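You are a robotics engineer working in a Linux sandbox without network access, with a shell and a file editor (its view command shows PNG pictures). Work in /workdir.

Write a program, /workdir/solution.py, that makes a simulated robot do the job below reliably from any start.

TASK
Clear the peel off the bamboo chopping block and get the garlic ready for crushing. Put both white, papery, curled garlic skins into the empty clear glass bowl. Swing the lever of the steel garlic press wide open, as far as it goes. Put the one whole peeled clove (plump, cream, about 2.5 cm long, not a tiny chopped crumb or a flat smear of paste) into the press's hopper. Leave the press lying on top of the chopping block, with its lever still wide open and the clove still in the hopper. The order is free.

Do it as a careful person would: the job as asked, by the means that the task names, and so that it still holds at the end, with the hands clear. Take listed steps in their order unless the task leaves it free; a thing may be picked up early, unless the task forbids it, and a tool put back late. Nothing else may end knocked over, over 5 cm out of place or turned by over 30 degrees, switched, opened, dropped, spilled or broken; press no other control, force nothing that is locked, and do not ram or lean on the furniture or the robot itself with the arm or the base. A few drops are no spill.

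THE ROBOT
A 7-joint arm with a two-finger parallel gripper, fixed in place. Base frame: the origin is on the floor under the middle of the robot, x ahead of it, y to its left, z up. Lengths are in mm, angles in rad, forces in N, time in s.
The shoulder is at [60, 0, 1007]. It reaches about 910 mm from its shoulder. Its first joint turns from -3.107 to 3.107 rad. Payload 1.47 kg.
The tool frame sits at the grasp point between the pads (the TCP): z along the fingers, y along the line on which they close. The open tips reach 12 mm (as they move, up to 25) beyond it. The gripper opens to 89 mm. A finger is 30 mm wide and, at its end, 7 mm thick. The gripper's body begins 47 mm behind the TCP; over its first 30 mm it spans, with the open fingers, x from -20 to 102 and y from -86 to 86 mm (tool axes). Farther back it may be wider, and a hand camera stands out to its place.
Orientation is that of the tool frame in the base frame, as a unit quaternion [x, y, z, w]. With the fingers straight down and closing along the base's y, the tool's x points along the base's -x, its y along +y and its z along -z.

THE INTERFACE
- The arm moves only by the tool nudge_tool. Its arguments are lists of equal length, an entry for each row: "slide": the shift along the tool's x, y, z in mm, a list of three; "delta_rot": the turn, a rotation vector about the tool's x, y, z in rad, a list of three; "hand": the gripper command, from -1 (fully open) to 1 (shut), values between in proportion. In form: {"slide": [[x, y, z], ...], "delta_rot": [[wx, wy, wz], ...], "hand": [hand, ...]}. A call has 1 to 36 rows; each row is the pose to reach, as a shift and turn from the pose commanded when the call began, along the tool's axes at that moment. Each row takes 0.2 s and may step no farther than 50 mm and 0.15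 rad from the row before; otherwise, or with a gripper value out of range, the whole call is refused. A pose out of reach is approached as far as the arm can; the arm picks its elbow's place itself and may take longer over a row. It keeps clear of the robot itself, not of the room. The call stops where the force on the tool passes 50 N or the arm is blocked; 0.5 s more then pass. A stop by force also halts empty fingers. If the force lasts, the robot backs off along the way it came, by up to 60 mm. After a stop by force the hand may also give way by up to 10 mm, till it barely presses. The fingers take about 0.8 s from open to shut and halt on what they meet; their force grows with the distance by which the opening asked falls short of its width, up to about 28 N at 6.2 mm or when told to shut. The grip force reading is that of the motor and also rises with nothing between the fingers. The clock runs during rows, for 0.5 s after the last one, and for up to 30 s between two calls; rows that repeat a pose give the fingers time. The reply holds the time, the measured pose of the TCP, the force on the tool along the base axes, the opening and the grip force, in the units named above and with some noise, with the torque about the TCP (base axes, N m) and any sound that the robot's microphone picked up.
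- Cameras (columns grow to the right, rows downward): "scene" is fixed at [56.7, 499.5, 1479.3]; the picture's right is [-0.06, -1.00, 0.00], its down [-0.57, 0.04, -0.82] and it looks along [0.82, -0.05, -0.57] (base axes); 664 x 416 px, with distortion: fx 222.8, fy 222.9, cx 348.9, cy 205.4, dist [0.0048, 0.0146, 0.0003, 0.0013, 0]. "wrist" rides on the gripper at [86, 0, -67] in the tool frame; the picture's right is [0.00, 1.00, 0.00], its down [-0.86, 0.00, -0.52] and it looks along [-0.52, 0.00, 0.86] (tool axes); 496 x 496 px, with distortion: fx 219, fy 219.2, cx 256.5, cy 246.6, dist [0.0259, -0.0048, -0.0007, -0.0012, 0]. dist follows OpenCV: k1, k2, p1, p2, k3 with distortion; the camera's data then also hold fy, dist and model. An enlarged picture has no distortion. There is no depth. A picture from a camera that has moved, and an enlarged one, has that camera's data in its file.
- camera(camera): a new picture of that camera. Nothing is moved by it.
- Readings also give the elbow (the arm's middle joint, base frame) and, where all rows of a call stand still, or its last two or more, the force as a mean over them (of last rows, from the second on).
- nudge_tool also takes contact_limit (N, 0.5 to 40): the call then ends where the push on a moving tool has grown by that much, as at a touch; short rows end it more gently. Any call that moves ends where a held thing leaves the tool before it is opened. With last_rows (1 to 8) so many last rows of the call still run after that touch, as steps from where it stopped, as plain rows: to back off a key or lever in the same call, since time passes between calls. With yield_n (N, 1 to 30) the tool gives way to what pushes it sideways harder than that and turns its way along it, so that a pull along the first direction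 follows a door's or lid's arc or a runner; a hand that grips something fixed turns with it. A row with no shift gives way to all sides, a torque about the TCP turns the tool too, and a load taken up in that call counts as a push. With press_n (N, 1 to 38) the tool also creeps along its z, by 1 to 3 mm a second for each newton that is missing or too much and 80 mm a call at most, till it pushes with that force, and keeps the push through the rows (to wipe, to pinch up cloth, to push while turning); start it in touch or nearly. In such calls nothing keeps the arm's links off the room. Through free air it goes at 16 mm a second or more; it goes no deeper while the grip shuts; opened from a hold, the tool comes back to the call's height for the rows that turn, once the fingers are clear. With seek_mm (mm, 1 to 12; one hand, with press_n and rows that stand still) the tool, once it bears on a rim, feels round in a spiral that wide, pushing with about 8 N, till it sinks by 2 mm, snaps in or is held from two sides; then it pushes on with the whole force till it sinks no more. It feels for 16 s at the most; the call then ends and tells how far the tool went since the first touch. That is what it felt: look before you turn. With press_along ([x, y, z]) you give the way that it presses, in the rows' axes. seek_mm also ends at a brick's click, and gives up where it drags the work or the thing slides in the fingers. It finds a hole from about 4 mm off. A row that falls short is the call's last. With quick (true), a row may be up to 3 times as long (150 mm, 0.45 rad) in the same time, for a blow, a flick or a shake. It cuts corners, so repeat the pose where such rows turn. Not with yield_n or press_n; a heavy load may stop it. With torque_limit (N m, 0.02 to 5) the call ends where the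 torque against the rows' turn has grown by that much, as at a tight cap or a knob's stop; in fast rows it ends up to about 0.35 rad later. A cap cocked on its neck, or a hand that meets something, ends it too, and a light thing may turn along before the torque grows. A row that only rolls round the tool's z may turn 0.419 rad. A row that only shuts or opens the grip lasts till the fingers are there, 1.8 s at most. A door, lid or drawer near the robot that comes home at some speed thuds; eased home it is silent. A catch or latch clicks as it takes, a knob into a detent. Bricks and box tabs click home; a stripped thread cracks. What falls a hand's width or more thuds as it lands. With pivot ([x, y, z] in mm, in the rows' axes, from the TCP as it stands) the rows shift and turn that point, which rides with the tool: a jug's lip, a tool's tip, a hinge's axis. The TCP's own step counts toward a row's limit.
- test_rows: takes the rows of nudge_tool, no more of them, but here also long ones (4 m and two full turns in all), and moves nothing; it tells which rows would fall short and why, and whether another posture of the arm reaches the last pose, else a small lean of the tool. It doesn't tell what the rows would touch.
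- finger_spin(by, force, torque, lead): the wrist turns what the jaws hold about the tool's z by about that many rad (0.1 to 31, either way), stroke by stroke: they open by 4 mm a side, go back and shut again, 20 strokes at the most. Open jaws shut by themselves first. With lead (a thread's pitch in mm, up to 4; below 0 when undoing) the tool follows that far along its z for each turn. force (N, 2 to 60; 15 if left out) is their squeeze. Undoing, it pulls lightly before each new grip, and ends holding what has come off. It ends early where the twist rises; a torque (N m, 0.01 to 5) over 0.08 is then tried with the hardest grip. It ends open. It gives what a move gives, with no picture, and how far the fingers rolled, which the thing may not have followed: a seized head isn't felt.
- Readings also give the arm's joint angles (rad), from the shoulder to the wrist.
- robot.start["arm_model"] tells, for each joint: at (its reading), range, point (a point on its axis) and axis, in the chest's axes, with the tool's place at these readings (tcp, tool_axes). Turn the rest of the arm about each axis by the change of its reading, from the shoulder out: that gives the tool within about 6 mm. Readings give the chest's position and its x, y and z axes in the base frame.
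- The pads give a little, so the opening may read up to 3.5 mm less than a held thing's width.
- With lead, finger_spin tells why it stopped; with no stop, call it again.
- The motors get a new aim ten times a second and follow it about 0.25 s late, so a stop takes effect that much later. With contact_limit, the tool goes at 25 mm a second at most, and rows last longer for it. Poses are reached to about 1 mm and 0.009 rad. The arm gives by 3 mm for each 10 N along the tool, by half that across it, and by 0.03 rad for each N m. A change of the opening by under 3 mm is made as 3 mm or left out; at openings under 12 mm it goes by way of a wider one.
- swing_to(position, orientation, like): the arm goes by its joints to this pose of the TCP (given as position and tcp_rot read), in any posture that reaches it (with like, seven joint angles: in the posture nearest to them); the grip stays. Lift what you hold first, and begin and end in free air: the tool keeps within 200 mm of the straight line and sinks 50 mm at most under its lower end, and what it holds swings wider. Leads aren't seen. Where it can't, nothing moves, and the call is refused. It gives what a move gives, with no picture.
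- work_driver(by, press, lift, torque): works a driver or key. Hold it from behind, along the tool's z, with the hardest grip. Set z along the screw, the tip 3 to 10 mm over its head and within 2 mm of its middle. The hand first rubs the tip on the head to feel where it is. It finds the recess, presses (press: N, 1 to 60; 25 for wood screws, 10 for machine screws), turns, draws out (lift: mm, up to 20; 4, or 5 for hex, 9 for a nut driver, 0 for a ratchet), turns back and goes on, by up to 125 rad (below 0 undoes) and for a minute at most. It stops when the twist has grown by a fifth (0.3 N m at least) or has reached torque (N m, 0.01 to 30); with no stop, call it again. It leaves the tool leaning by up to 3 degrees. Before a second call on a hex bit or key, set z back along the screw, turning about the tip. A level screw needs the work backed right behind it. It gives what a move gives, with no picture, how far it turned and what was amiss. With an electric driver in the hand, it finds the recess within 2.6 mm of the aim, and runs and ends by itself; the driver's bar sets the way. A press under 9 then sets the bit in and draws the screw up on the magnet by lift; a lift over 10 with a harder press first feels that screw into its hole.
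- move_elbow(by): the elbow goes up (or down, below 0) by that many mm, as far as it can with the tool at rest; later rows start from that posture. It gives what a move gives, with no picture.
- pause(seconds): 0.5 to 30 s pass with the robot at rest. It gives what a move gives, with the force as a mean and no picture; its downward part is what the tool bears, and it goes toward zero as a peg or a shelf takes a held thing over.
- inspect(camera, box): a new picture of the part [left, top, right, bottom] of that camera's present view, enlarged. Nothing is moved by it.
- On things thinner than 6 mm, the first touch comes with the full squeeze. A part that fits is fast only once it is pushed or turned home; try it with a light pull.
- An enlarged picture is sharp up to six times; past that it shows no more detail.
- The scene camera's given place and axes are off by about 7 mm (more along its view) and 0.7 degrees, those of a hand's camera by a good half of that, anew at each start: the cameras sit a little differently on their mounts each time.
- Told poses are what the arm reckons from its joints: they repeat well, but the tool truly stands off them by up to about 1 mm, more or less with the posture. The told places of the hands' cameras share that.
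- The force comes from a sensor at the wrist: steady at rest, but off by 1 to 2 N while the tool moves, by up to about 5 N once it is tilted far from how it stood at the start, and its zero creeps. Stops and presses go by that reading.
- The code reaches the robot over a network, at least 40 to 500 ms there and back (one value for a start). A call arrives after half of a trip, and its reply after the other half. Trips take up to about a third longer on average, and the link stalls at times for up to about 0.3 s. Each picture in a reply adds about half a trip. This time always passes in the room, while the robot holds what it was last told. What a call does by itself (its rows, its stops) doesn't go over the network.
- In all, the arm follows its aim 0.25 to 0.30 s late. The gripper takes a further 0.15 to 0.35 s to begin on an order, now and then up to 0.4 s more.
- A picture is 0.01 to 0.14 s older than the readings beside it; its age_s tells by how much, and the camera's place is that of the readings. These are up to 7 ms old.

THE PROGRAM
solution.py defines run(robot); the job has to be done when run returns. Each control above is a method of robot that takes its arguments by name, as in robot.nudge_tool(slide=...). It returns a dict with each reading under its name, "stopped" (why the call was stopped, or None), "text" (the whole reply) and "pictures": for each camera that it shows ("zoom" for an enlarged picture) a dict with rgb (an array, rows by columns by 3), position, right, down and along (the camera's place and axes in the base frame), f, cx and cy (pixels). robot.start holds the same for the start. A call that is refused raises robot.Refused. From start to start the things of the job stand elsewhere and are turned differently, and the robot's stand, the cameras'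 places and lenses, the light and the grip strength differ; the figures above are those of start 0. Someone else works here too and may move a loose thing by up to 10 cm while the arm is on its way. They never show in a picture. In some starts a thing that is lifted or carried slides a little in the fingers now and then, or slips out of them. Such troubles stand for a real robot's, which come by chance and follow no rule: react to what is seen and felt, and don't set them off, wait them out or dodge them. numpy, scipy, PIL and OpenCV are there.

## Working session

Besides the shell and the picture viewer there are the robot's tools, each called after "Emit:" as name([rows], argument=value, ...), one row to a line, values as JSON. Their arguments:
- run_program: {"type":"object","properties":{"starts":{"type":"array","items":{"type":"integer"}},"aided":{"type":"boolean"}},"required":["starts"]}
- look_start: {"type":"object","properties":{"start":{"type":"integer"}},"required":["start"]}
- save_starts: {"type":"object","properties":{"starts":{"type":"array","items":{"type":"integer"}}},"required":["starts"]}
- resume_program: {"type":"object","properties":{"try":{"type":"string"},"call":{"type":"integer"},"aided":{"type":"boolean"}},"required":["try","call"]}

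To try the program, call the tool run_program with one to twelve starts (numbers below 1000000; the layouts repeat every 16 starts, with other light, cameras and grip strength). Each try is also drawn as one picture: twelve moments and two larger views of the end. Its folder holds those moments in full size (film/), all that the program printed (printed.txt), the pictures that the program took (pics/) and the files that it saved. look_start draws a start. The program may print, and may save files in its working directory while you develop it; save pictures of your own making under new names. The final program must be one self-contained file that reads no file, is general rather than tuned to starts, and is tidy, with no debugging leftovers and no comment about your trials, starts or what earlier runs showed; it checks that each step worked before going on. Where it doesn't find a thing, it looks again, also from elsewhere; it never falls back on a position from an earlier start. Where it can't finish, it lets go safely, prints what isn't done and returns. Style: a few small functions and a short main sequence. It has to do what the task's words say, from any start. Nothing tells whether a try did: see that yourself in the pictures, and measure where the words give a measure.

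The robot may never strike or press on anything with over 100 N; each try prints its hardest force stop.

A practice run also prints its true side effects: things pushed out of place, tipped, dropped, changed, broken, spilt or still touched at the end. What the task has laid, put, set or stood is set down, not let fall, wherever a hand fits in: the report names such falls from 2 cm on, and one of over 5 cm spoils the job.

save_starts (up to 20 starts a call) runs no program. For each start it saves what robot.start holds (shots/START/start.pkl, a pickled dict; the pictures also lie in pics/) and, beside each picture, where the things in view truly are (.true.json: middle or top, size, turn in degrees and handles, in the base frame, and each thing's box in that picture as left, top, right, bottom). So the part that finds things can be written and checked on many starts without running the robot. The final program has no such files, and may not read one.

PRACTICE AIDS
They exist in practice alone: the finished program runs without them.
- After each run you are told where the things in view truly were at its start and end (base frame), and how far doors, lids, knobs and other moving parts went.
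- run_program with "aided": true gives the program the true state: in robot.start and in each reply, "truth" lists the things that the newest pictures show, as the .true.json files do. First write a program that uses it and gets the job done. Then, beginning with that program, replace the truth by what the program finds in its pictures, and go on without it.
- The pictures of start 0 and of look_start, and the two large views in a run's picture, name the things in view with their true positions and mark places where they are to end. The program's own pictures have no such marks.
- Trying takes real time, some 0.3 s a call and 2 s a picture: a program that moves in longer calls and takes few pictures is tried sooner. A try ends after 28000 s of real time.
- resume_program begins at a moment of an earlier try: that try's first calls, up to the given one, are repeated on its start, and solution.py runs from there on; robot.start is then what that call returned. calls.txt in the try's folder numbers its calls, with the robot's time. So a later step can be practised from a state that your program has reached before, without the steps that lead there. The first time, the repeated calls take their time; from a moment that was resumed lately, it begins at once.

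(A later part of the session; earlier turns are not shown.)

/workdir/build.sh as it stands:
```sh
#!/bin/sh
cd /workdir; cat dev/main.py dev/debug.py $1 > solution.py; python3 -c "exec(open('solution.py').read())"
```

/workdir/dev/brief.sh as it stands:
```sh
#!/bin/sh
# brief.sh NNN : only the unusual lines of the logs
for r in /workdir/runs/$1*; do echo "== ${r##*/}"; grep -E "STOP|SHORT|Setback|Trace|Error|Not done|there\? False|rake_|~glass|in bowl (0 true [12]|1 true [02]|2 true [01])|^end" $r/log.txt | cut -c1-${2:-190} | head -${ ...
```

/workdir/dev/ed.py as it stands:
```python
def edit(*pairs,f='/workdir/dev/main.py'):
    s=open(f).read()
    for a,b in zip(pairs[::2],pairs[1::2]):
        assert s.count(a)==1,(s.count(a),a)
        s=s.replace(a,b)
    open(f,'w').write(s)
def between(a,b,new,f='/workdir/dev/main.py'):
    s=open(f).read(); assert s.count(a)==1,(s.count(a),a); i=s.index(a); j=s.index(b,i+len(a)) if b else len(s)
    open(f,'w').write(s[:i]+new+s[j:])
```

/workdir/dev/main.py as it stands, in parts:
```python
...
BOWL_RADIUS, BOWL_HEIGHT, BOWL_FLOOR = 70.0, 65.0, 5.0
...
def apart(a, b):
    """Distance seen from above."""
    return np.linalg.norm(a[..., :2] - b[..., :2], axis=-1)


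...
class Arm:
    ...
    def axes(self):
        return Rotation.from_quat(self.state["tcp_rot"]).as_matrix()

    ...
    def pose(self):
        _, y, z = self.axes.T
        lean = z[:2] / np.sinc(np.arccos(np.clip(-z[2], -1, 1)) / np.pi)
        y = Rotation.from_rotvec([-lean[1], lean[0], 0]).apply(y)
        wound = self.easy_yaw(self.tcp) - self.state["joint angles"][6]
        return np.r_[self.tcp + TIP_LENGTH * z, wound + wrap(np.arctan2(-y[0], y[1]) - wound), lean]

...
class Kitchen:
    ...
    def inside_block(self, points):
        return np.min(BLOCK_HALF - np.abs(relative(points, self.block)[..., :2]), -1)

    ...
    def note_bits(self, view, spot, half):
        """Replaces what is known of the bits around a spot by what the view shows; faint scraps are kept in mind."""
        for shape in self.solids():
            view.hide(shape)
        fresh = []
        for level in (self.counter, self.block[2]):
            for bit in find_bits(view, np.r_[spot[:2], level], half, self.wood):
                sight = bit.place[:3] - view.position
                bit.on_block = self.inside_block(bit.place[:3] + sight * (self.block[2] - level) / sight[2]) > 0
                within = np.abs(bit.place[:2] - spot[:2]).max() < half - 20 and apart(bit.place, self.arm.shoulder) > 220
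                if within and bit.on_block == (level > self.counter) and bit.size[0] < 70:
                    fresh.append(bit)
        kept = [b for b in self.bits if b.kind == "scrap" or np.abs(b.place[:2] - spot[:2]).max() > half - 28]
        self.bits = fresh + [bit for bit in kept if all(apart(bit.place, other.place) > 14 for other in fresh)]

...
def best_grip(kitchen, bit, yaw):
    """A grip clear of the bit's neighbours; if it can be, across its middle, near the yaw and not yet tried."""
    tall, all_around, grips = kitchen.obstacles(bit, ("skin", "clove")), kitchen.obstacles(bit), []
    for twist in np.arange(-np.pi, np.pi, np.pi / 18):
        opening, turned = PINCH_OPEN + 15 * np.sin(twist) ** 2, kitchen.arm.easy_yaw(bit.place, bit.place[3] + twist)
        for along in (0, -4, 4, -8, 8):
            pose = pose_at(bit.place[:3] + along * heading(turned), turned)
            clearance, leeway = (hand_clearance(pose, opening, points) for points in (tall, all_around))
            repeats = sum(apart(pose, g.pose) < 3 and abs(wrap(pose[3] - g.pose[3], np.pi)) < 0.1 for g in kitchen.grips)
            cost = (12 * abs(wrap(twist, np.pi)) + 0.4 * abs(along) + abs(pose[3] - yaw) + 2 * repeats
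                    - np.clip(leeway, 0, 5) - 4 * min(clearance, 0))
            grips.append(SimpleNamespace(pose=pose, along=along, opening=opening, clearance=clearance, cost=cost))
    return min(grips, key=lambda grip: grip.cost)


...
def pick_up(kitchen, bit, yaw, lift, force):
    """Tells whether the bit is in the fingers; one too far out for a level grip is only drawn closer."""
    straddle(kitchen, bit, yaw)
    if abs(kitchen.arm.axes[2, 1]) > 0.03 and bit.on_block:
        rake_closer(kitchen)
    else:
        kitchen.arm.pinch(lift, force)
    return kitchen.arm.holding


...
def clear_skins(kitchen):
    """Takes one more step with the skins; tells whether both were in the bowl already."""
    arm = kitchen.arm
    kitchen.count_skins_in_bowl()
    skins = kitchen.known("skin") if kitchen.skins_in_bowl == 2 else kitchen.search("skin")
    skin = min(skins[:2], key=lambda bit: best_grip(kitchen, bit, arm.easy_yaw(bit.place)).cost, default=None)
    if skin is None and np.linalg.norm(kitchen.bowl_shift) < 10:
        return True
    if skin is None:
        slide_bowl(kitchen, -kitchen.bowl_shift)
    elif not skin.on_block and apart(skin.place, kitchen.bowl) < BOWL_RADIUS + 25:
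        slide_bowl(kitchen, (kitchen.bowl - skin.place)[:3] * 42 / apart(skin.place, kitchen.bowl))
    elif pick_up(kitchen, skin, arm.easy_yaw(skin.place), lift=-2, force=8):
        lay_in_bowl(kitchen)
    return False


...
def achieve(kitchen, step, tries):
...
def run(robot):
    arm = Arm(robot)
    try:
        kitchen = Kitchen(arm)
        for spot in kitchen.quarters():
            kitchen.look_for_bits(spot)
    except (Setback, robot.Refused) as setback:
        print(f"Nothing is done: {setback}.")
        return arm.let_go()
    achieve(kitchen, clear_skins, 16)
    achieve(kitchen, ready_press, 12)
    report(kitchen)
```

```bash
cd /workdir; for r in runs/038_start2020 runs/038_start2024 ; do echo == $r; cut -c1-170 $r/log.txt | grep -v "^   bowl\|in bowl\|bit clove" | awk '/INJECTED/{f=1} f' | head -120; done
```

```text
== runs/038_start2020
   INJECTED drop at [ 505.9 -122.8  956.1    3.1] inside block -22.0
Setback: injected.
      ~garlic skin now (511.0, -138.0, 888.0) [(8.0, 0)]
[79s #55] straddle
   bit skin [574. 123. 925.] [29.53 19.26  0.34 -0.23 -0.13] sc 15.0 mf 1.8  skin [-2.  -0.2] -15
   bit skin [577. 121. 925.] [31.09 18.13  0.13 -0.22 -0.13] sc 17.5 mf 0.2  skin [ 0.6 -2. ] -18
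   lower -2.9 [576.8 120.7 921.6] lean 0.2 q7 1.239 open 33.1 0.4
   pinch 16.7 20.0 8.6 z 922.2
[99s #70] lay_in_bowl
      ~garlic skin now (545.0, -208.0, 963.0) [(-3.0, 1)]
   there? True 0.69 [ 1.5  -0.75  0.   -0.05] [0.2 1.2]
   lower -2.6 [ 547.  -208.   883.9] lean 0.4 q7 -0.054 open 20.0 9.0
      ~garlic skin now (545.0, -208.0, 891.0) [(-3.0, 0)]
   bit skin [ 509. -135.  882.] [33.56 14.01  0.29 -0.21 -0.1 ] sc 7.4 mf 3.0  skin [-1.9  2.9] 5
[138s #103] slide_bowl [ 14.74 -39.33  -0.  ]
      ~glass scraps bowl now (547.0, -241.0, 913.0) [(70.0, 0)]
      ~garlic skin now (558.0, -244.0, 891.0) [(-3.0, 0)]
   bit skin [ 511. -136.  882.] [34.09 16.25  0.3  -0.21 -0.1 ] sc 8.6 mf 1.6  skin [-0.2  2.1] -4
[180s #135] straddle
   bit skin [ 511. -136.  882.] [33.52 17.53  0.28 -0.22 -0.1 ] sc 10.6 mf 1.0  skin [0.  1.8] -5
   bit skin [ 510. -134.  882.] [33.6  18.99 -0.02 -0.21 -0.1 ] sc 11.7 mf 2.0  skin [-0.9  3.6] -3
   lower -3.7 [ 512.6 -137.3  877.8] lean 0.1 q7 -2.635 open 41.5 0.4
   pinch 10.0 15.7 14.9 z 879.2
[211s #156] lay_in_bowl
      ~garlic skin now (536.0, -235.0, 966.0) [(153.0, 1)]
   there? True 0.63 [ 1.25 -0.25  0.   -0.01] [0.2 1.8]
   lower -2.8 [ 534.8 -232.9  883.7] lean 0.2 q7 -0.007 open 15.7 14.8
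      ~garlic skin now (535.0, -234.0, 894.0) [(155.0, 3)]
      ~garlic skin now (565.0, -246.0, 891.0) [(-1.0, 0)]
[234s #168] slide_bowl [-14.96  38.2   -0.  ]
      ~glass scraps bowl now (527.0, -203.0, 913.0) [(69.0, 0)]
      ~garlic skin now (517.0, -197.0, 893.0) [(149.0, 0)]
      ~garlic skin now (547.0, -211.0, 891.0) [(-6.0, 0)]
      REFUSED swing_to it found no way there; nothing moved
   press [ 363.36 -215.24  881.54    4.74] 0.61 0.42 lie 0 0 lever 0 loaded False err [-2.8 -0.4] 0.5deg true lever -0.0 tilt 0
[262s #181] move_press [378.62 274.72 924.54   5.74]
   there? True 0.51 [-0.25 -4.5   0.    0.01] err [ 1.7 -0.5] 1.0deg true lever -0.0 tilt 0
   lower 0.7 [404.9 259.  931.2] lean 0.2 q7 1.101 open 33.9 28.1
      ~garlic press now (456.0, 227.0, 944.0) [(-32.0, 0)]
   press [379.72 272.71 924.54   5.73] 0.64 0.5 lie 0 0 lever 0 loaded False err [-0.9 -0.8] 0.4deg true lever -0.0 tilt 0
[294s #196] swing_lever
   there? True 0.55 [ 4.75 -0.5   0.   -0.  ] err [3.4 1.3] 0.3deg true lever -0.0 tilt 0
   press [378.79 269.99 924.54   5.73] 0.59 0.41 lie 0 0 lever 140 loaded False err [-1.3 -1.8] 0.5deg true lever 140.0 tilt 0
[323s #209] load_clove
[323s #209] straddle
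   lower -2.7 [467.9 124.  921.8] lean 0.2 q7 1.847 open 33.1 0.1
   pinch 13.6 17.1 9.5 z 924.0
      ~peeled garlic clove now (391.0, 203.0, 970.0) [(-33.0, 0)]
   there? True 0.74 [ 2.75 -2.75  0.    0.01] err [ 2.5 -2.4] 1.2deg true lever 140.0 tilt 0
   INJECTED drop at [399.7 230.2 963.5   2.6] inside block 106.0
Setback: injected.
      ~peeled garlic clove now (374.0, 190.0, 930.0) [(-36.0, 0)]
   press [378.42 269.86 924.54   5.74] 0.61 0.41 lie 0 0 lever 140 loaded False err [-1.6 -2.1] 0.6deg true lever 140.0 tilt 0
[394s #241] load_clove
[394s #241] straddle
   lower 4.1 [374.3 191.  928.6] lean 0.1 q7 1.136 open 33.6 0.5
      STOP row 3: the held thing left the tool; the commande [376. 192. 960.] 8.1 0.2
Setback: the thing slid away between the fingers.
      ~peeled garlic clove now (371.0, 183.0, 930.0) [(-31.0, 0)]
   press [378.86 269.82 924.54   5.73] 0.59 0.4 lie 0 0 lever 140 loaded False err [-1.2 -1.9] 0.5deg true lever 140.0 tilt 0
[440s #267] load_clove
[440s #267] straddle
   lower 4.8 [371.5 184.8 929.3] lean 0.1 q7 1.033 open 32.8 0.0
Setback: nothing came between the fingers.
   press [378.49 269.94 924.54   5.73] 0.6 0.4 lie 0 0 lever 140 loaded False err [-1.6 -2. ] 0.5deg true lever 140.0 tilt 0
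[484s #293] load_clove
[484s #293] straddle
   lower 4.4 [376.9 185.3 928.9] lean 0.1 q7 0.93 open 33.1 0.0
      STOP row 2: the held thing left the tool; the commande [377. 185. 957.] 8.4 2.0
Setback: the thing slid away between the fingers.
   press [378.87 269.81 924.54   5.73] 0.6 0.4 lie 0 0 lever 140 loaded False err [-1.2 -1.9] 0.5deg true lever 140.0 tilt 0
[527s #319] load_clove
[527s #319] straddle
   lower 4.5 [374.8 189.1 929. ] lean 0.0 q7 0.803 open 33.1 0.0
Setback: nothing came between the fingers.
      ~peeled garlic clove now (372.0, 180.0, 930.0) [(-14.0, 0)]
   press [379.   269.68 924.54   5.73] 0.61 0.41 lie 0 0 lever 140 loaded False err [-1. -2.] 0.5deg true lever 140.0 tilt 0
[572s #346] load_clove
[572s #346] straddle
   lower -0.9 [369.2 178.9 923.6] lean 0.3 q7 0.073 open 32.8 0.1
   pinch 13.6 18.3 10.3 z 926.0
      ~peeled garlic clove now (393.0, 199.0, 968.0) [(-69.0, 0)]
   there? True 0.75 [ 2.5  -2.75  0.    0.01] err [ 2.6 -2.6] 1.3deg true lever 140.0 tilt 0
   lower -1.1 [399.8 256.4 952.4] lean 0.3 q7 1.169 open 18.3 9.0
      ~peeled garlic clove now (396.0, 264.0, 935.0) [(-136.0, 0)]
   press [380.38 269.31 924.54   5.73] 0.65 0.41 lie 0 0 lever 142 loaded True err [ 1.2 -1.1] 0.4deg true lever 140.0 tilt 0
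Done: both skins in the bowl, the press on the block, the lever wide open, the clove in the hopper.
end 613s, 79 pictures, elbow (1114.0, 337.0) q [1.6 1.3 1.  2.5 1.1 2.3 2.7] swings 63 245s
== runs/038_start2024
   INJECTED drop at [768.6  26.  954.6   3.1] inside block -22.0
Setback: injected.
      ~garlic skin now (770.0, 38.0, 885.0) [(-26.0, 123)]
[102s #72] straddle
   bit skin [708. 117. 922.] [33.64 16.44  0.2  -0.2  -0.09] sc 12.6 mf 1.7  skin [-1.9  2.4] -2
   bit skin [709. 117. 922.] [32.88 15.97 -0.03 -0.18 -0.08] sc 15.0 mf 4.8  skin [-1.   2.2] -6
   lower 1.1 [708.6 117.2 923.6] lean 0.1 q7 1.358 open 33.2 0.1
   pinch 10.5 15.2 14.7 z 923.9
[125s #89] lay_in_bowl
      ~garlic skin now (784.0, -50.0, 961.0) [(-176.0, 9)]
   there? True 0.76 [-1.25 -1.    0.    0.04] [-1.2 -0.5]
   lower 2.7 [783.  -50.1 887.2] lean 4.8 q7 0.019 open 15.2 14.7
      ~garlic skin now (785.0, -50.0, 893.0) [(-176.0, 0)]
   bit skin [770.  41. 879.] [37.12 19.3  -0.23 -0.24 -0.13] sc 19.4 mf 5.4  skin [0.3 3.3] 16
   bit skin [765.  49. 922.] [23.52 11.13 -0.17 -0.23 -0.13] sc 5.3 mf 10.7  skin [-5.4 11. ] 19
[153s #110] straddle
   bit skin [770.  42. 879.] [36.17 18.16 -0.13 -0.24 -0.13] sc 18.7 mf 3.0  skin [0.4 3.6] 15
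Setback: the skin is no longer where it was.
   bit skin [770.  41. 879.] [37.79 19.93 -0.11 -0.24 -0.13] sc 16.7 mf 4.2  skin [0.2 3.4] 18
   bit skin [765.  49. 922.] [23.74 11.18 -0.08 -0.23 -0.13] sc 5.9 mf 9.4  skin [-5.  10.5] 22
[178s #131] straddle
   bit skin [770.  42. 879.] [36.34 17.98 -0.16 -0.24 -0.13] sc 18.5 mf 3.4  skin [0.4 3.6] 14
Setback: there is no room for the fingers around the skin.
   bit skin [770.  42. 879.] [38.01 19.84 -0.18 -0.24 -0.13] sc 18.1 mf 5.3  skin [-0.1  3.5] 16
   bit skin [765.  49. 922.] [23.17 11.2  -0.06 -0.23 -0.13] sc 6.4 mf 9.5  skin [-5.1 10.9] 22
[202s #151] straddle
   bit skin [771.  42. 879.] [36.27 18.41 -0.12 -0.24 -0.13] sc 19.0 mf 3.0  skin [0.6 3.8] 14
Setback: there is no room for the fingers around the skin.
   bit skin [770.  41. 879.] [37.33 19.8  -0.21 -0.24 -0.13] sc 16.6 mf 5.4  skin [0.2 3.3] 16
   bit skin [764.  49. 922.] [23.19 10.92 -0.02 -0.23 -0.14] sc 6.0 mf 9.7  skin [-5.6 10.7] 20
[228s #171] straddle
   bit skin [771.  42. 879.] [36.17 18.06 -0.17 -0.24 -0.13] sc 18.1 mf 3.5  skin [0.7 3.9] 16
Setback: there is no room for the fingers around the skin.
   bit skin [770.  42. 879.] [33.34 17.2  -0.1  -0.24 -0.13] sc 16.3 mf 2.1  skin [-0.2  3.8] 13
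   bit skin [765.  49. 922.] [23.15 11.11 -0.05 -0.23 -0.13] sc 5.9 mf 9.7  skin [-5.3 10.7] 19
[256s #191] straddle
   bit skin [770.  41. 879.] [36.2  18.2  -0.14 -0.24 -0.13] sc 18.6 mf 3.3  skin [0.2 3.4] 12
Setback: there is no room for the fingers around the skin.
   bit skin [771.  42. 879.] [37.61 19.93 -0.14 -0.24 -0.13] sc 17.5 mf 4.6  skin [0.5 3.6] 18
   bit skin [765.  49. 922.] [23.81 11.11 -0.14 -0.23 -0.13] sc 6.1 mf 10.1  skin [-5.3 11. ] 20
[281s #211] straddle
   bit skin [770.  41. 879.] [36.66 18.59  0.01 -0.24 -0.13] sc 20.5 mf 1.9  skin [0.3 3.5] 15
Setback: there is no room for the fingers around the skin.
   bit skin [770.  41. 879.] [37.29 19.99 -0.23 -0.24 -0.13] sc 16.8 mf 5.8  skin [0.4 3.2] 19
   bit skin [765.  49. 922.] [23.44 10.75 -0.11 -0.23 -0.13] sc 6.0 mf 10.7  skin [-5.2 11. ] 22
[306s #231] straddle
   bit skin [770.  42. 879.] [36.46 17.94 -0.14 -0.24 -0.13] sc 18.4 mf 3.2  skin [0.3 3.7] 15
Setback: there is no room for the fingers around the skin.
   bit skin [770.  41. 879.] [37.2  19.93 -0.15 -0.24 -0.13] sc 17.3 mf 4.5  skin [0.4 3.3] 18
   bit skin [765.  49. 922.] [23.47 11.05 -0.01 -0.23 -0.13] sc 5.9 mf 9.2  skin [-5.2 10.7] 20
[330s #251] straddle
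   bit skin [770.  41. 879.] [37.65 19.58 -0.2  -0.24 -0.13] sc 17.8 mf 5.0  skin [-0.   3.4] 17
Setback: there is no room for the fingers around the skin.
   bit skin [771.  42. 879.] [39.03 19.56 -0.23 -0.24 -0.13] sc 17.4 mf 6.4  skin [0.7 3.5] 20
   bit skin [764.  49. 922.] [22.4  10.95 -0.08 -0.23 -0.13] sc 7.6 mf 10.7  skin [-5.7 10.9] 21
[354s #271] straddle
   bit skin [770.  42. 879.] [36.3  17.94 -0.13 -0.24 -0.13] sc 18.4 mf 3.0  skin [0.2 3.6] 16
Setback: there is no room for the fingers around the skin.
   bit skin [770.  42. 879.] [37.53 20.02 -0.07 -0.24 -0.13] sc 17.8 mf 3.8  skin [0.3 3.7] 18
   bit skin [765.  49. 922.] [23.85 11.04 -0.1  -0.23 -0.13] sc 5.8 mf 9.9  skin [-5.4 10.6] 21
[379s #291] straddle
   bit skin [770.  41. 879.] [37.39 19.86 -0.03 -0.24 -0.13] sc 19.0 mf 3.1  skin [0.4 3.1] 17
Setback: there is no room for the fingers around the skin.
   bit skin [770.  41. 879.] [37.84 20.   -0.18 -0.24 -0.13] sc 18.0 mf 5.3  skin [0.4 3.3] 17
   bit skin [765.  49. 922.] [23.67 10.99 -0.07 -0.23 -0.13] sc 6.3 mf 9.6  skin [-5.2 10.9] 22
[402s #311] straddle
   bit skin [770.  42. 879.] [36.38 18.21 -0.13 -0.24 -0.13] sc 18.4 mf 3.1  skin [-0.  4.] 16
Setback: there is no room for the fingers around the skin.
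   bit skin [770.  41. 879.] [39.06 20.07 -0.27 -0.24 -0.13] sc 16.2 mf 7.4  skin [-0.5  3.4] 18
   bit skin [770.  42. 879.] [36.33 18.37 -0.12 -0.24 -0.13] sc 19.9 mf 2.9  skin [0.3 4. ] 15
[446s #343] slide_bowl [ -0.26 -42.    -0.  ]
      ~glass scraps bowl now (766.0, -88.0, 913.0) [(-88.0, 0)]
      ~garlic skin now (783.0, -89.0, 893.0) [(-176.0, 0)]
   bit skin [770.  41. 879.] [38.24 19.52 -0.18 -0.24 -0.13] sc 16.6 mf 5.1  skin [0.3 3.3] 17
   bit skin [765.  49. 922.] [24.03 10.85 -0.08 -0.23 -0.13] sc 5.9 mf 9.7  skin [-5.2 11. ] 22
[479s #363] straddle
   bit skin [770.  41. 879.] [36.93 19.87 -0.15 -0.24 -0.13] sc 18.8 mf 4.3  skin [0.3 3.5] 16
   lower 0.8 [770.1  33.5 880.2] lean 2.3 q7 -1.52 open 47.3 0.0
[492s #371] rake_closer
      ~garlic skin now (763.0, 38.0, 885.0) [(-27.0, 123)]
   bit skin [763.  42. 879.] [38.89 19.23 -0.21 -0.24 -0.13] sc 21.4 mf 5.7  skin [0.1 3.6] 18
   press [ 599.66 -123.5   879.46    4.72] 0.57 0.36 lie 0 0 lever 0 loaded False err [-0.5 -0.2] 0.3deg true lever -0.0 tilt 0
[510s #380] move_press [606.6   83.3  922.46   1.74]
   there? True 0.53 [-1.   -3.25  0.    0.  ] err [ 2.7 -1.2] 0.4deg true lever -0.0 tilt 0
      STOP row 6: the held thing left the tool; the commande [ 600. -154.  988.] 0.0 23.0
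Setback: what was carried slipped out.
      ~garlic press now (560.0, -218.0, 895.0) [(-84.0, 90)]
   press [ 572.15 -128.25  879.46    4.8 ] 0.66 0.4 lie 1 0 lever 0 loaded False err [ 0. 36.] -0.7deg true lever 0.6 tilt 90
[534s #392] move_press [726.61 103.2  922.46   2.44]
   there? True 0.68 [-0.25 -1.75  0.    0.  ] err [ 1.8 35.6] -0.7deg true lever 0.6 tilt 90
   lower 1.0 [690.3 167.4 929.9] lean 0.1 q7 0.958 open 36.7 28.1
      ~garlic press now (671.0, 177.0, 938.0) [(138.0, 90)]
   press [723.55 104.63 922.46   2.41] 0.67 0.48 lie 1 0 lever 0 loaded False err [ 0.4 34.6] 0.1deg true lever -0.0 tilt 90
[577s #407] roll_upright
   there? False 0.54 [-8.75  6.25  0.   -0.  ] err [11.1 35.8] 0.0deg true lever -0.0 tilt 90
Setback: the press is no longer where it was.
   press [723.32 104.5  922.46   2.41] 0.67 0.48 lie 1 0 lever 0 loaded False err [ 0.5 34.8] 0.1deg true lever -0.0 tilt 90
[601s #415] roll_upright
   there? True 0.21 [-102.5   164.5     0.      3.08] err [136.8 -17.4] 176.5deg true lever -0.0 tilt 90
      ~garlic press now (652.0, 154.0, 944.0) [(135.0, 0)]
   press [713.1   92.13 922.46   2.35] 0.62 0.41 lie 0 0 lever 0 loaded False err [ 0.7 -1.1] -0.5deg true lever -0.0 tilt 0
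[637s #427] move_press [606.6   83.3  922.46   1.74]
   there? True 0.53 [-1.75 -0.75  0.   -0.01] err [1.4 0.4] -1.0deg true lever -0.0 tilt 0
Setback: the fingers landed on the press.
      ~garlic press now (738.0, 139.0, 944.0) [(134.0, 0)]
   press [798.82  76.52 922.46   2.33] 0.64 0.44 lie 0 0 lever 0 loaded False err [ 0.5 -0.4] -0.3deg true lever -0.0 tilt 0
[663s #440] move_press [606.6   83.3  922.46   1.74]
   there? True 0.56 [-1.25  0.25  0.   -0.  ] err [1.5 0.3] -0.5deg true lever -0.0 tilt 0
   lower 0.6 [601.3 114.  929.1] lean 0.2 q7 1.576 open 34.1 28.3
      ~garlic press now (591.0, 169.0, 944.0) [(100.0, 0)]
   press [606.18  83.58 922.46   1.73] 0.56 0.47 lie 0 0 lever 0 loaded False err [1.7 0.3] -0.6deg true lever -0.0 tilt 0
[690s #455] swing_lever
   there? True 0.56 [ 1.25 -2.5   0.    0.01] err [-1.  -0.2] 0.2deg true lever -0.0 tilt 0
   press [605.28  85.16 922.46   1.72] 0.66 0.38 lie 0 0 lever 138 loaded False err [0.3 0.6] -0.2deg true lever 140.0 tilt 0
[719s #468] load_clove
[719s #468] straddle
   lower 1.3 [668.6 275.8 923.8] lean 0.2 q7 -1.148 open 33.2 0.1
   pinch 13.6 17.2 9.1 z 925.9
      ~peeled garlic clove now (647.0, 136.0, 966.0) [(-82.0, 0)]
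   there? True 0.71 [ 2.5  -1.5   0.    0.02] err [-1.6 -1.2] 0.8deg true lever 140.0 tilt 0
```

```bash
cd /workdir; cat > tmp/e.py <<'E'
exec(open('/workdir/dev/ed.py').read())
edit('''                bit.on_block = self.inside_block(bit.place[:3] + sight * (self.block[2] - level) / sight[2]) > 0
''','''                bit.seen_at = bit.place[:3] + sight * (self.block[2] - level) / sight[2]
                bit.on_block = self.inside_block(bit.seen_at) > 0
''')
edit('''        kept = [b for b in self.bits if b.kind == "scrap" or''','''        fresh = [bit for bit in fresh if not any(apart(bit.seen_at, other.seen_at) < 14 and other.kind == bit.kind
                                                 and other.score > bit.score for other in fresh)]
        kept = [b for b in self.bits if b.kind == "scrap" or''')
edit('''    if abs(kitchen.arm.axes[2, 1]) > 0.03 and bit.on_block:''','''    if abs(kitchen.arm.axes[2, 1]) > 0.03 and kitchen.inside_block(kitchen.arm.pose[:3]) > 0:''')
edit('''    elif not skin.on_block and apart(skin.place, kitchen.bowl) < BOWL_RADIUS + 25:''','''    elif not skin.on_block and apart(skin.place, kitchen.bowl) < BOWL_RADIUS + 32:''')
edit('''    achieve(kitchen, ready_press, 12)''','''    achieve(kitchen, ready_press, 16)''')
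E
python3 tmp/e.py; ./build.sh tmp/f2.py
```

```text
(no output)
```

Emit:
run_program(starts=[2024,2029,2022,2031], aided=true)

```text
start 2024: the program ran to its end; ended at 353 s after 225 calls; force stops 0; side effects: none; picture: runs/039_start2024/film.png
truly, at the start (base frame, mm): garlic skin middle [742.0, 164.0, 929.0], turned 16.0 degrees; glass scraps bowl middle [770.0, -50.0, 913.0], turned -90.0 degrees; garlic skin middle [754.0, 128.0, 931.0], turned 110.0 degrees; garlic press lever middle [600.0, -207.0, 916.0], turned to -0.0 degrees (shut 0.0, open 140.0); peeled garlic clove middle [668.0, 274.0, 930.0], turned -90.0 degrees; garlic press hopper top [600.0, -149.0, 885.0], turned -90.0 degrees; garlic press middle [600.0, -212.0, 901.0], turned -90.0 degrees; chopping block top top [668.0, 274.0, 923.0], turned -90.0 degrees; garlic paste middle [522.0, 213.0, 925.0]
truly, at the end (base frame, mm): garlic skin middle [752.0, -48.0, 891.0], turned 12.0 degrees; glass scraps bowl middle [770.0, -50.0, 913.0], turned -90.0 degrees; garlic skin middle [788.0, -51.0, 893.0], turned -174.0 degrees; garlic press lever middle [628.0, 43.0, 1012.0], turned to 140.0 degrees (shut 0.0, open 140.0); peeled garlic clove middle [609.0, 135.0, 933.0], turned 150.0 degrees; garlic press hopper top [613.0, 130.0, 927.0], turned 100.0 degrees; garlic press middle [602.0, 192.0, 944.0], turned 100.0 degrees; chopping block top top [668.0, 274.0, 923.0], turned -90.0 degrees; crumb of garlic middle [552.0, 168.0, 925.0], turned -90.0 degrees; crumb of garlic middle [528.0, 193.0, 925.0], turned -90.0 degrees; garlic paste middle [522.0, 213.0, 925.0]; garlic paste middle [539.0, 251.0, 925.0]; garlic paste middle [510.0, 281.0, 924.0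]; crumb of garlic middle [566.0, 298.0, 926.0], turned -90.0 degrees; crumb of garlic middle [554.0, 314.0, 925.0], turned -90.0 degrees; crumb of garlic middle [566.0, 333.0, 927.0], turned -90.0 degrees
truly, parts that move: garlic press lever turns from 0 (shut) to 140 (open) degrees: -0 at the start, -0 to 140 on the way, 140 at the end; top utensil unit drawer slides from 0 (shut) to 475 (open) mm: 0 at the start, 0 to 0 on the way, 0 at the end
Setback: what was carried slipped out.
Setback: injected.
Done: both skins in the bowl, the press on the block, the lever wide open, the clove in the hopper.
end 348s, 46 pictures, elbow (1095.0, 221.0) q [1.1 1.1 0.6 2.2 1.3 2.2 2. ] swings 34 109s

start 2029: the program ran to its end; ended at 635 s after 366 calls; force stops 0; side effects: none; picture: runs/039_start2029/film.png
truly, at the start (base frame, mm): garlic skin middle [579.0, 380.0, 929.0], turned 29.0 degrees; glass scraps bowl middle [557.0, -56.0, 913.0], turned 93.0 degrees; garlic skin middle [518.0, 100.0, 931.0], turned -33.0 degrees; garlic press lever middle [560.0, -265.0, 917.0], turned to -0.0 degrees (shut 0.0, open 140.0); peeled garlic clove middle [518.0, 274.0, 930.0], turned -90.0 degrees; garlic press hopper top [513.0, -297.0, 885.0], turned 34.0 degrees; garlic press middle [565.0, -262.0, 901.0], turned 34.0 degrees; chopping block top top [518.0, 274.0, 923.0], turned -90.0 degrees; garlic paste middle [360.0, 281.0, 924.0]; garlic paste middle [372.0, 213.0, 925.0]; garlic paste middle [389.0, 252.0, 925.0]; crumb of garlic middle [416.0, 298.0, 926.0], turned -90.0 degrees; crumb of garlic middle [415.0, 333.0, 927.0], turned -90.0 degrees; bamboo chopping block middle [518.0, 274.0, 901.0], turned -90.0 degrees
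truly, at the end (base frame, mm): garlic skin middle [531.0, -54.0, 891.0], turned 52.0 degrees; glass scraps bowl middle [546.0, -56.0, 913.0], turned 94.0 degrees; garlic skin middle [561.0, -56.0, 893.0], turned 2.0 degrees; garlic press lever middle [634.0, 83.0, 1012.0], turned to 140.0 degrees (shut 0.0, open 140.0); peeled garlic clove middle [609.0, 166.0, 935.0], turned -127.0 degrees; garlic press hopper top [611.0, 169.0, 927.0], turned 105.0 degrees; garlic press middle [595.0, 230.0, 944.0], turned 105.0 degrees; chopping block top top [518.0, 274.0, 923.0], turned -90.0 degrees; garlic paste middle [372.0, 213.0, 925.0]; garlic paste middle [389.0, 252.0, 925.0]; crumb of garlic middle [416.0, 298.0, 926.0], turned -90.0 degrees; bamboo chopping block middle [518.0, 274.0, 901.0], turned -90.0 degrees; garlic paste middle [360.0, 281.0, 924.0]; crumb of garlic middle [404.0, 314.0, 925.0], turned -90.0 degrees; crumb of garlic middle [416.0, 333.0, 927.0], turned -90.0 degrees; saucer middle [795.0, 265.0, 890.0], turned -90.0 degrees
truly, parts that move: garlic press lever turns from 0 (shut) to 140 (open) degrees: -0 at the start, -0 to 140 on the way, 140 at the end; dial turns from 0 (shut) to 355 (open) degrees: 0 at the start, 0 to 0 on the way, 0 at the end
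Setback: injected.
Setback: the skin is no longer where it was.
Setback: what was carried slipped out.
Setback: the press is no longer where it was.
Done: both skins in the bowl, the press on the block, the lever wide open, the clove in the hopper.
end 630s, 85 pictures, elbow (1090.1, 211.1) q [1.3 1.1 0.4 2.3 1.2 2.1 2.1] swings 73 249s

start 2022: the program ran to its end; ended at 523 s after 319 calls; force stops 0; side effects: none; picture: runs/039_start2022/film.png
truly, at the start (base frame, mm): garlic skin middle [535.0, 63.0, 929.0], turned -13.0 degrees; glass scraps bowl middle [566.0, -281.0, 913.0], turned -179.0 degrees; garlic skin middle [664.0, -18.0, 931.0], turned 52.0 degrees; garlic press lever middle [407.0, -327.0, 916.0], turned to -0.0 degrees (shut 0.0, open 140.0); peeled garlic clove middle [517.0, 174.0, 930.0], turned -90.0 degrees; garlic press hopper top [423.0, -272.0, 885.0], turned -107.0 degrees; garlic press middle [405.0, -333.0, 901.0], turned -107.0 degrees; chopping block top top [518.0, 174.0, 923.0], turned -90.0 degrees; crumb of garlic middle [402.0, 68.0, 925.0], turned -90.0 degrees; kitchen paper sheet middle [490.0, -480.0, 880.0], its own corners [[379.0, -376.0, 880.0], [391.0, -595.0, 880.0], [600.0, -584.0, 880.0], [589.0, -365.0, 880.0]], 100% lying open; crumb of garlic middle [378.0, 93.0, 925.0], turned -90.0 degrees
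truly, at the end (base frame, mm): garlic skin middle [548.0, -272.0, 892.0], turned -3.0 degrees; glass scraps bowl middle [566.0, -281.0, 913.0], turned -179.0 degrees; garlic skin middle [576.0, -286.0, 890.0], turned -29.0 degrees; garlic press lever middle [614.0, -16.0, 1012.0], turned to 140.0 degrees (shut 0.0, open 140.0); peeled garlic clove middle [610.0, 75.0, 933.0], turned -80.0 degrees; garlic press hopper top [606.0, 72.0, 927.0], turned 95.0 degrees; garlic press middle [600.0, 135.0, 944.0], turned 95.0 degrees; chopping block top top [518.0, 174.0, 923.0], turned -90.0 degrees; crumb of garlic middle [402.0, 68.0, 925.0], turned -90.0 degrees; crumb of garlic middle [378.0, 93.0, 925.0], turned -90.0 degrees; garlic paste middle [372.0, 113.0, 925.0]; garlic paste middle [389.0, 152.0, 925.0]; crumb of garlic middle [416.0, 198.0, 926.0], turned -90.0 degrees; bamboo chopping block middle [518.0, 174.0, 901.0], turned -90.0 degrees; garlic paste middle [360.0, 181.0, 924.0]; crumb of garlic middle [404.0, 214.0, 925.0], turned -90.0 degrees
truly, parts that move: garlic press lever turns from 0 (shut) to 140 (open) degrees: -0 at the start, -0 to 140 on the way, 140 at the end; plus key slides from 0 (shut) to 2 (open) mm: -0 at the start, -0 to -0 on the way, -0 at the end; minus key slides from 0 (shut) to 2 (open) mm: -0 at the start, -0 to -0 on the way, -0 at the end; hob power key slides from 0 (shut) to 2 (open) mm: -0 at the start, -0 to -0 on the way, -0 at the end; top utensil unit drawer slides from 0 (shut) to 475 (open) mm: 0 at the start, 0 to 0 on the way, 0 at the end; dial turns from 0 (shut) to 355 (open) degrees: 0 at the start, 0 to 0 on the way, 0 at the end; second utensil unit drawer slides from 0 (shut) to 475 (open) mm: 0 at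 the start, 0 to 0 on the way, 0 at the end
Setback: injected.
Setback: what was carried slipped out.
Setback: the skin is gone.
Done: both skins in the bowl, the press on the block, the lever wide open, the clove in the hopper.
end 518s, 75 pictures, elbow (1103.1, 286.0) q [1.2 1.1 0.4 2.4 1.3 2.2 2.6] swings 61 194s

start 2031: the program ran to its end; ended at 841 s after 474 calls; force stops 0; side effects: none; picture: runs/039_start2031/film.png
truly, at the start (base frame, mm): garlic skin middle [524.0, 351.0, 929.0], turned 130.0 degrees; glass scraps bowl middle [584.0, -68.0, 913.0], turned 94.0 degrees; garlic skin middle [603.0, 240.0, 931.0], turned -80.0 degrees; garlic press lever middle [463.0, -58.0, 916.0], turned to -0.0 degrees (shut 0.0, open 140.0); peeled garlic clove middle [518.0, 274.0, 930.0], turned -90.0 degrees; garlic press hopper top [459.0, -1.0, 885.0], turned -86.0 degrees; garlic press middle [463.0, -64.0, 901.0], turned -86.0 degrees; chopping block top top [518.0, 274.0, 923.0], turned -90.0 degrees; crumb of garlic middle [378.0, 193.0, 925.0], turned -90.0 degrees; garlic paste middle [372.0, 213.0, 925.0]; garlic paste middle [389.0, 252.0, 925.0]; garlic paste middle [360.0, 281.0, 924.0]; crumb of garlic middle [416.0, 298.0, 926.0], turned -90.0 degrees; crumb of garlic middle [404.0, 314.0, 925.0], turned -90.0 degrees; crumb of garlic middle [415.0, 333.0, 927.0], turned -90.0 degrees; bamboo chopping block middle [518.0, 274.0, 901.0], turned -90.0 degrees
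truly, at the end (base frame, mm): garlic skin middle [601.0, -71.0, 891.0], turned 13.0 degrees; glass scraps bowl middle [581.0, -67.0, 913.0], turned 93.0 degrees; garlic skin middle [572.0, -67.0, 890.0], turned 72.0 degrees; garlic press lever middle [437.0, 373.0, 1012.0], turned to 140.0 degrees (shut 0.0, open 140.0); peeled garlic clove middle [490.0, 307.0, 935.0], turned -98.0 degrees; garlic press hopper top [493.0, 305.0, 927.0], turned -51.0 degrees; garlic press middle [533.0, 256.0, 944.0], turned -51.0 degrees; chopping block top top [518.0, 274.0, 923.0], turned -90.0 degrees; garlic paste middle [372.0, 213.0, 925.0]; garlic paste middle [390.0, 252.0, 925.0]; crumb of garlic middle [378.0, 193.0, 925.0], turned -90.0 degrees; garlic paste middle [360.0, 281.0, 924.0]; crumb of garlic middle [416.0, 298.0, 926.0], turned -90.0 degrees; crumb of garlic middle [404.0, 314.0, 925.0], turned -90.0 degrees; crumb of garlic middle [416.0, 333.0, 927.0], turned -90.0 degrees; bamboo chopping block middle [518.0, 274.0, 901.0], turned -90.0 degrees
truly, parts that move: garlic press lever turns from 0 (shut) to 140 (open) degrees: -0 at the start, -0 to 140 on the way, 140 at the end
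Setback: injected.
Setback: the skin is no longer where it was.
Setback: the thing slid away between the fingers.
Setback: the fingers landed on something beside the skin.
Setback: the clove is no longer where it was.
Setback: the fingers landed on something beside the clove.
Done: both skins in the bowl, the press on the block, the lever wide open, the clove in the hopper.
end 836s, 114 pictures, elbow (1117.0, 193.0) q [1.3 1.1 1.4 2.4 0.6 2.3 2.3] swings 100 365s
```

```bash
cd /workdir; dev/brief.sh 039 170 24; grep -h "INJECTED\|slide_bowl" runs/039*/log.txt
```

```text
== 039_start2022
Setback: injected.
      STOP row 5: the held thing left the tool; the commande [642. -94. 979.] 9.6 0.0
Setback: what was carried slipped out.
Setback: the skin is gone.
Setback: injected.
end 518s, 75 pictures, elbow (1103.1, 286.0) q [1.2 1.1 0.4 2.4 1.3 2.2 2.6] swings 61 194s
== 039_start2024
[55s #37] rake_closer
      STOP row 3: the held thing left the tool; the commande [741. 164. 974.] 12.8 0.1
Setback: what was carried slipped out.
Setback: injected.
end 348s, 46 pictures, elbow (1095.0, 221.0) q [1.1 1.1 0.6 2.2 1.3 2.2 2. ] swings 34 109s
== 039_start2029
Setback: injected.
      ~glass scraps bowl now (550.0, -94.0, 913.0) [(95.0, 0)]
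Setback: the skin is no longer where it was.
      STOP row 4: the held thing left the tool; the commande [564.  27. 933.] 30.0 0.1
Setback: what was carried slipped out.
      ~glass scraps bowl now (546.0, -56.0, 913.0) [(94.0, 0)]
   there? False 0.03 [-5.25 -1.75  0.   -0.04] err [-32.3  79.7] -15.7deg true lever -0.0 tilt 0
Setback: the press is no longer where it was.
Setback: injected.
end 630s, 85 pictures, elbow (1090.1, 211.1) q [1.3 1.1 0.4 2.3 1.2 2.1 2.1] swings 73 249s
== 039_start2031
Setback: injected.
Setback: the skin is no longer where it was.
      STOP row 3: the held thing left the tool; the commande [583.  33. 904.] 38.9 2.2
Setback: the thing slid away between the fingers.
Setback: the fingers landed on something beside the skin.
Setback: the fingers landed on something beside the skin.
Setback: the fingers landed on something beside the skin.
Setback: the fingers landed on something beside the skin.
      STOP row 3: the held thing left the tool; the commande [579.  33. 904.] 38.9 1.8
Setback: the thing slid away between the fingers.
Setback: the skin is no longer where it was.
Setback: the fingers landed on something beside the skin.
Setback: injected.
Setback: the clove is no longer where it was.
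Setback: the fingers landed on something beside the clove.
end 836s, 114 pictures, elbow (1117.0, 193.0) q [1.3 1.1 1.4 2.4 0.6 2.3 2.3] swings 100 365s
   INJECTED drop at [553.4 -73.8 953.2   2.6] inside block -23.0
   INJECTED drop at [582.1  83.7 962.4   4.8] inside block 111.0
   INJECTED drop at [632.4 147.6 961.2   4.9] inside block 99.0
   INJECTED drop at [569.5  26.  956.2   3.1] inside block -23.0
[166s #103] slide_bowl [ -3.37 -41.86  -0.  ]
[370s #234] slide_bowl [ 3.87 39.62 -0.  ]
   INJECTED drop at [584.7 175.7 963.7   5. ] inside block 108.0
   INJECTED drop at [598.5  27.2 955.6   3.6] inside block -21.0
   INJECTED drop at [461.  162.6 962.2   4.6] inside block 114.0
```

```bash
cd /workdir; cut -c1-150 runs/039_start2031/log.txt | grep -v "^   bowl\|in bowl\|bit clove" | awk '/INJECTED/{f=1} f' | grep -v "bit skin" | head -90
```

```text
   INJECTED drop at [598.5  27.2 955.6   3.6] inside block -21.0
Setback: injected.
      ~garlic skin now (586.0, 39.0, 885.0) [(166.0, 99)]
[94s #55] straddle
   lower -1.2 [522.2 353.5 922.6] lean 0.1 q7 -1.321 open 32.7 0.1
   pinch 16.7 20.0 8.8 z 923.1
[122s #70] lay_in_bowl
      ~garlic skin now (594.0, -69.0, 963.0) [(10.0, 0)]
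   there? True 0.72 [-0.75 -1.25  0.    0.03] [-1.5 -0.5]
   lower -0.5 [596.3 -68.9 885.3] lean 0.3 q7 -0.105 open 20.0 8.2
      ~garlic skin now (594.0, -69.0, 891.0) [(10.0, 0)]
[158s #91] straddle
Setback: the skin is no longer where it was.
[204s #124] straddle
   lower -2.9 [582.8  32.8 877.9] lean 0.0 q7 -1.532 open 47.5 0.1
      STOP row 3: the held thing left the tool; the commande [583.  33. 904.] 38.9 2.2
Setback: the thing slid away between the fingers.
[247s #150] straddle
   lower 37.0 [585.2  32.5 917.8] lean 2.0 q7 -1.559 open 47.2 0.0
Setback: the fingers landed on something beside the skin.
[278s #172] straddle
   lower 40.1 [579.7  32.8 920.9] lean 0.4 q7 -1.403 open 47.5 0.3
Setback: the fingers landed on something beside the skin.
[311s #194] straddle
   lower 38.3 [585.8  33.3 919.1] lean 1.9 q7 -1.546 open 48.1 0.1
Setback: the fingers landed on something beside the skin.
[342s #216] straddle
   lower 38.2 [585.6  33.3 919. ] lean 1.8 q7 -1.552 open 48.1 0.0
Setback: the fingers landed on something beside the skin.
[373s #238] straddle
   lower -2.7 [580.   32.6 878.1] lean 0.0 q7 -1.531 open 48.3 0.2
      STOP row 3: the held thing left the tool; the commande [579.  33. 904.] 38.9 1.8
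Setback: the thing slid away between the fingers.
[414s #264] straddle
Setback: the skin is no longer where it was.
[445s #285] straddle
   lower 12.9 [576.   32.3 893.7] lean 0.0 q7 -1.559 open 47.5 0.2
Setback: the fingers landed on something beside the skin.
[479s #307] straddle
   lower -2.4 [576.4  33.  878.4] lean 0.4 q7 -1.538 open 47.5 0.1
   pinch 31.7 38.1 15.3 z 879.4
[504s #321] lay_in_bowl
      ~garlic skin now (575.0, -67.0, 963.0) [(70.0, 99)]
   there? True 0.69 [ 1.    0.25  0.   -0.14] [0.2 0.5]
   lower -1.4 [570.7 -66.2 884.4] lean 0.0 q7 -0.026 open 38.1 14.9
      ~garlic skin now (572.0, -67.0, 890.0) [(72.0, 99)]
      ~garlic skin now (601.0, -71.0, 891.0) [(13.0, 0)]
   press [456.68  24.87 880.8    4.78] 0.59 0.4 lie 0 0 lever 0 loaded False err [-1.  -1.4] -0.3deg true lever -0.0 tilt 0
[536s #336] move_press [437.38 123.56 923.8    1.48]
   there? True 0.71 [ 0.   -1.    0.    0.01] err [ 0.  -1.3] 0.0deg true lever -0.0 tilt 0
   lower 0.1 [440.6 153.9 929.9] lean 0.3 q7 -1.094 open 34.0 26.1
      ~garlic press now (446.0, 212.0, 944.0) [(85.0, 0)]
   press [436.71 125.35 923.8    1.48] 0.61 0.4 lie 0 0 lever 0 loaded False err [1.2 1.2] -0.4deg true lever -0.0 tilt 0
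[574s #352] swing_lever
   there? True 0.58 [1.75 0.   0.   0.01] err [ 1.4 -0.3] 0.1deg true lever -0.0 tilt 0
   press [434.2  126.88 923.8    1.46] 0.53 0.32 lie 0 0 lever 138 loaded False err [-0.3  1.7] -0.1deg true lever 140.0 tilt 0
[607s #365] load_clove
[607s #365] straddle
   lower -1.2 [517.2 276.2 922.6] lean 0.0 q7 -1.011 open 33.2 0.2
   pinch 13.6 17.3 8.7 z 924.5
      ~peeled garlic clove now (488.0, 164.0, 967.0) [(-95.0, 8)]
   there? True 0.71 [3.   2.75 0.   0.02] err [ 2.7 -0.4] 1.1deg true lever 140.0 tilt 0
   INJECTED drop at [461.  162.6 962.2   4.6] inside block 114.0
Setback: injected.
      ~peeled garlic clove now (466.0, 154.0, 931.0) [(-84.0, 33)]
   press [434.   126.85 923.8    1.47] 0.53 0.44 lie 0 0 lever 138 loaded False err [-0.4  2. ] 0.0deg true lever 140.0 tilt 0
[684s #397] load_clove
[684s #397] straddle
Setback: the clove is no longer where it was.
   press [434.45 127.08 923.8    1.47] 0.53 0.3 lie 0 0 lever 140 loaded False err [-0.1  1.6] 0.0deg true lever 140.0 tilt 0
[717s #412] load_clove
[717s #412] straddle
   lower 23.8 [474.1 157.8 947.6] lean 0.4 q7 0.089 open 45.9 0.0
Setback: the fingers landed on something beside the clove.
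   press [433.9  126.55 923.8    1.49] 0.53 0.31 lie 0 0 lever 140 loaded False err [-0.6  1.7] -0.8deg true lever 140.0 tilt 0
[735s #425] move_press [477.54 323.53 923.8    5.39]
   there? True 0.7 [2.   0.25 0.   0.01] err [-0.2  0.1] 0.1deg true lever 140.0 tilt 0
   lower 0.1 [496.6 299.3 936.9] lean 0.4 q7 1.522 open 34.0 25.9
      ~garlic press now (534.0, 255.0, 944.0) [(-51.0, 0)]
   press [476.04 323.7  923.8    5.4 ] 0.69 0.38 lie 0 0 lever 140 loaded False err [-1.8 -0.9] 0.5deg true lever 140.0 tilt 0
[783s #442] load_clove
[783s #442] straddle
   lower -1.1 [464.5 156.  922.7] lean 0.6 q7 1.829 open 32.4 0.0
   pinch 13.6 17.3 8.8 z 924.9
      ~peeled garlic clove now (467.0, 258.0, 967.0) [(-48.0, 1)]
   there? True 0.72 [-0.25  0.25  0.    0.  ] err [-2.1 -0.9] 0.5deg true lever 140.0 tilt 0
   lower 0.3 [492.  304.2 953.1] lean 0.3 q7 1.515 open 16.7 9.4
      ~peeled garlic clove now (490.0, 307.0, 935.0) [(-98.0, 0)]
   press [475.11 324.63 923.8    5.41] 0.7 0.39 lie 0 0 lever 140 loaded True err [-1.7 -0.7] 0.8deg true lever 140.0 tilt 0
Done: both skins in the bowl, the press on the block, the lever wide open, the clove in the hopper.
```

```bash
cd /workdir; cat > tmp/e.py <<'E'
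exec(open('/workdir/dev/ed.py').read())
edit('''        for along in (0, -4, 4, -8, 8):''','''        for along in opening * np.array([0, -0.12, 0.12, -0.24, 0.24]):''')
E
python3 tmp/e.py; ./build.sh
```

```text
(no output)
```

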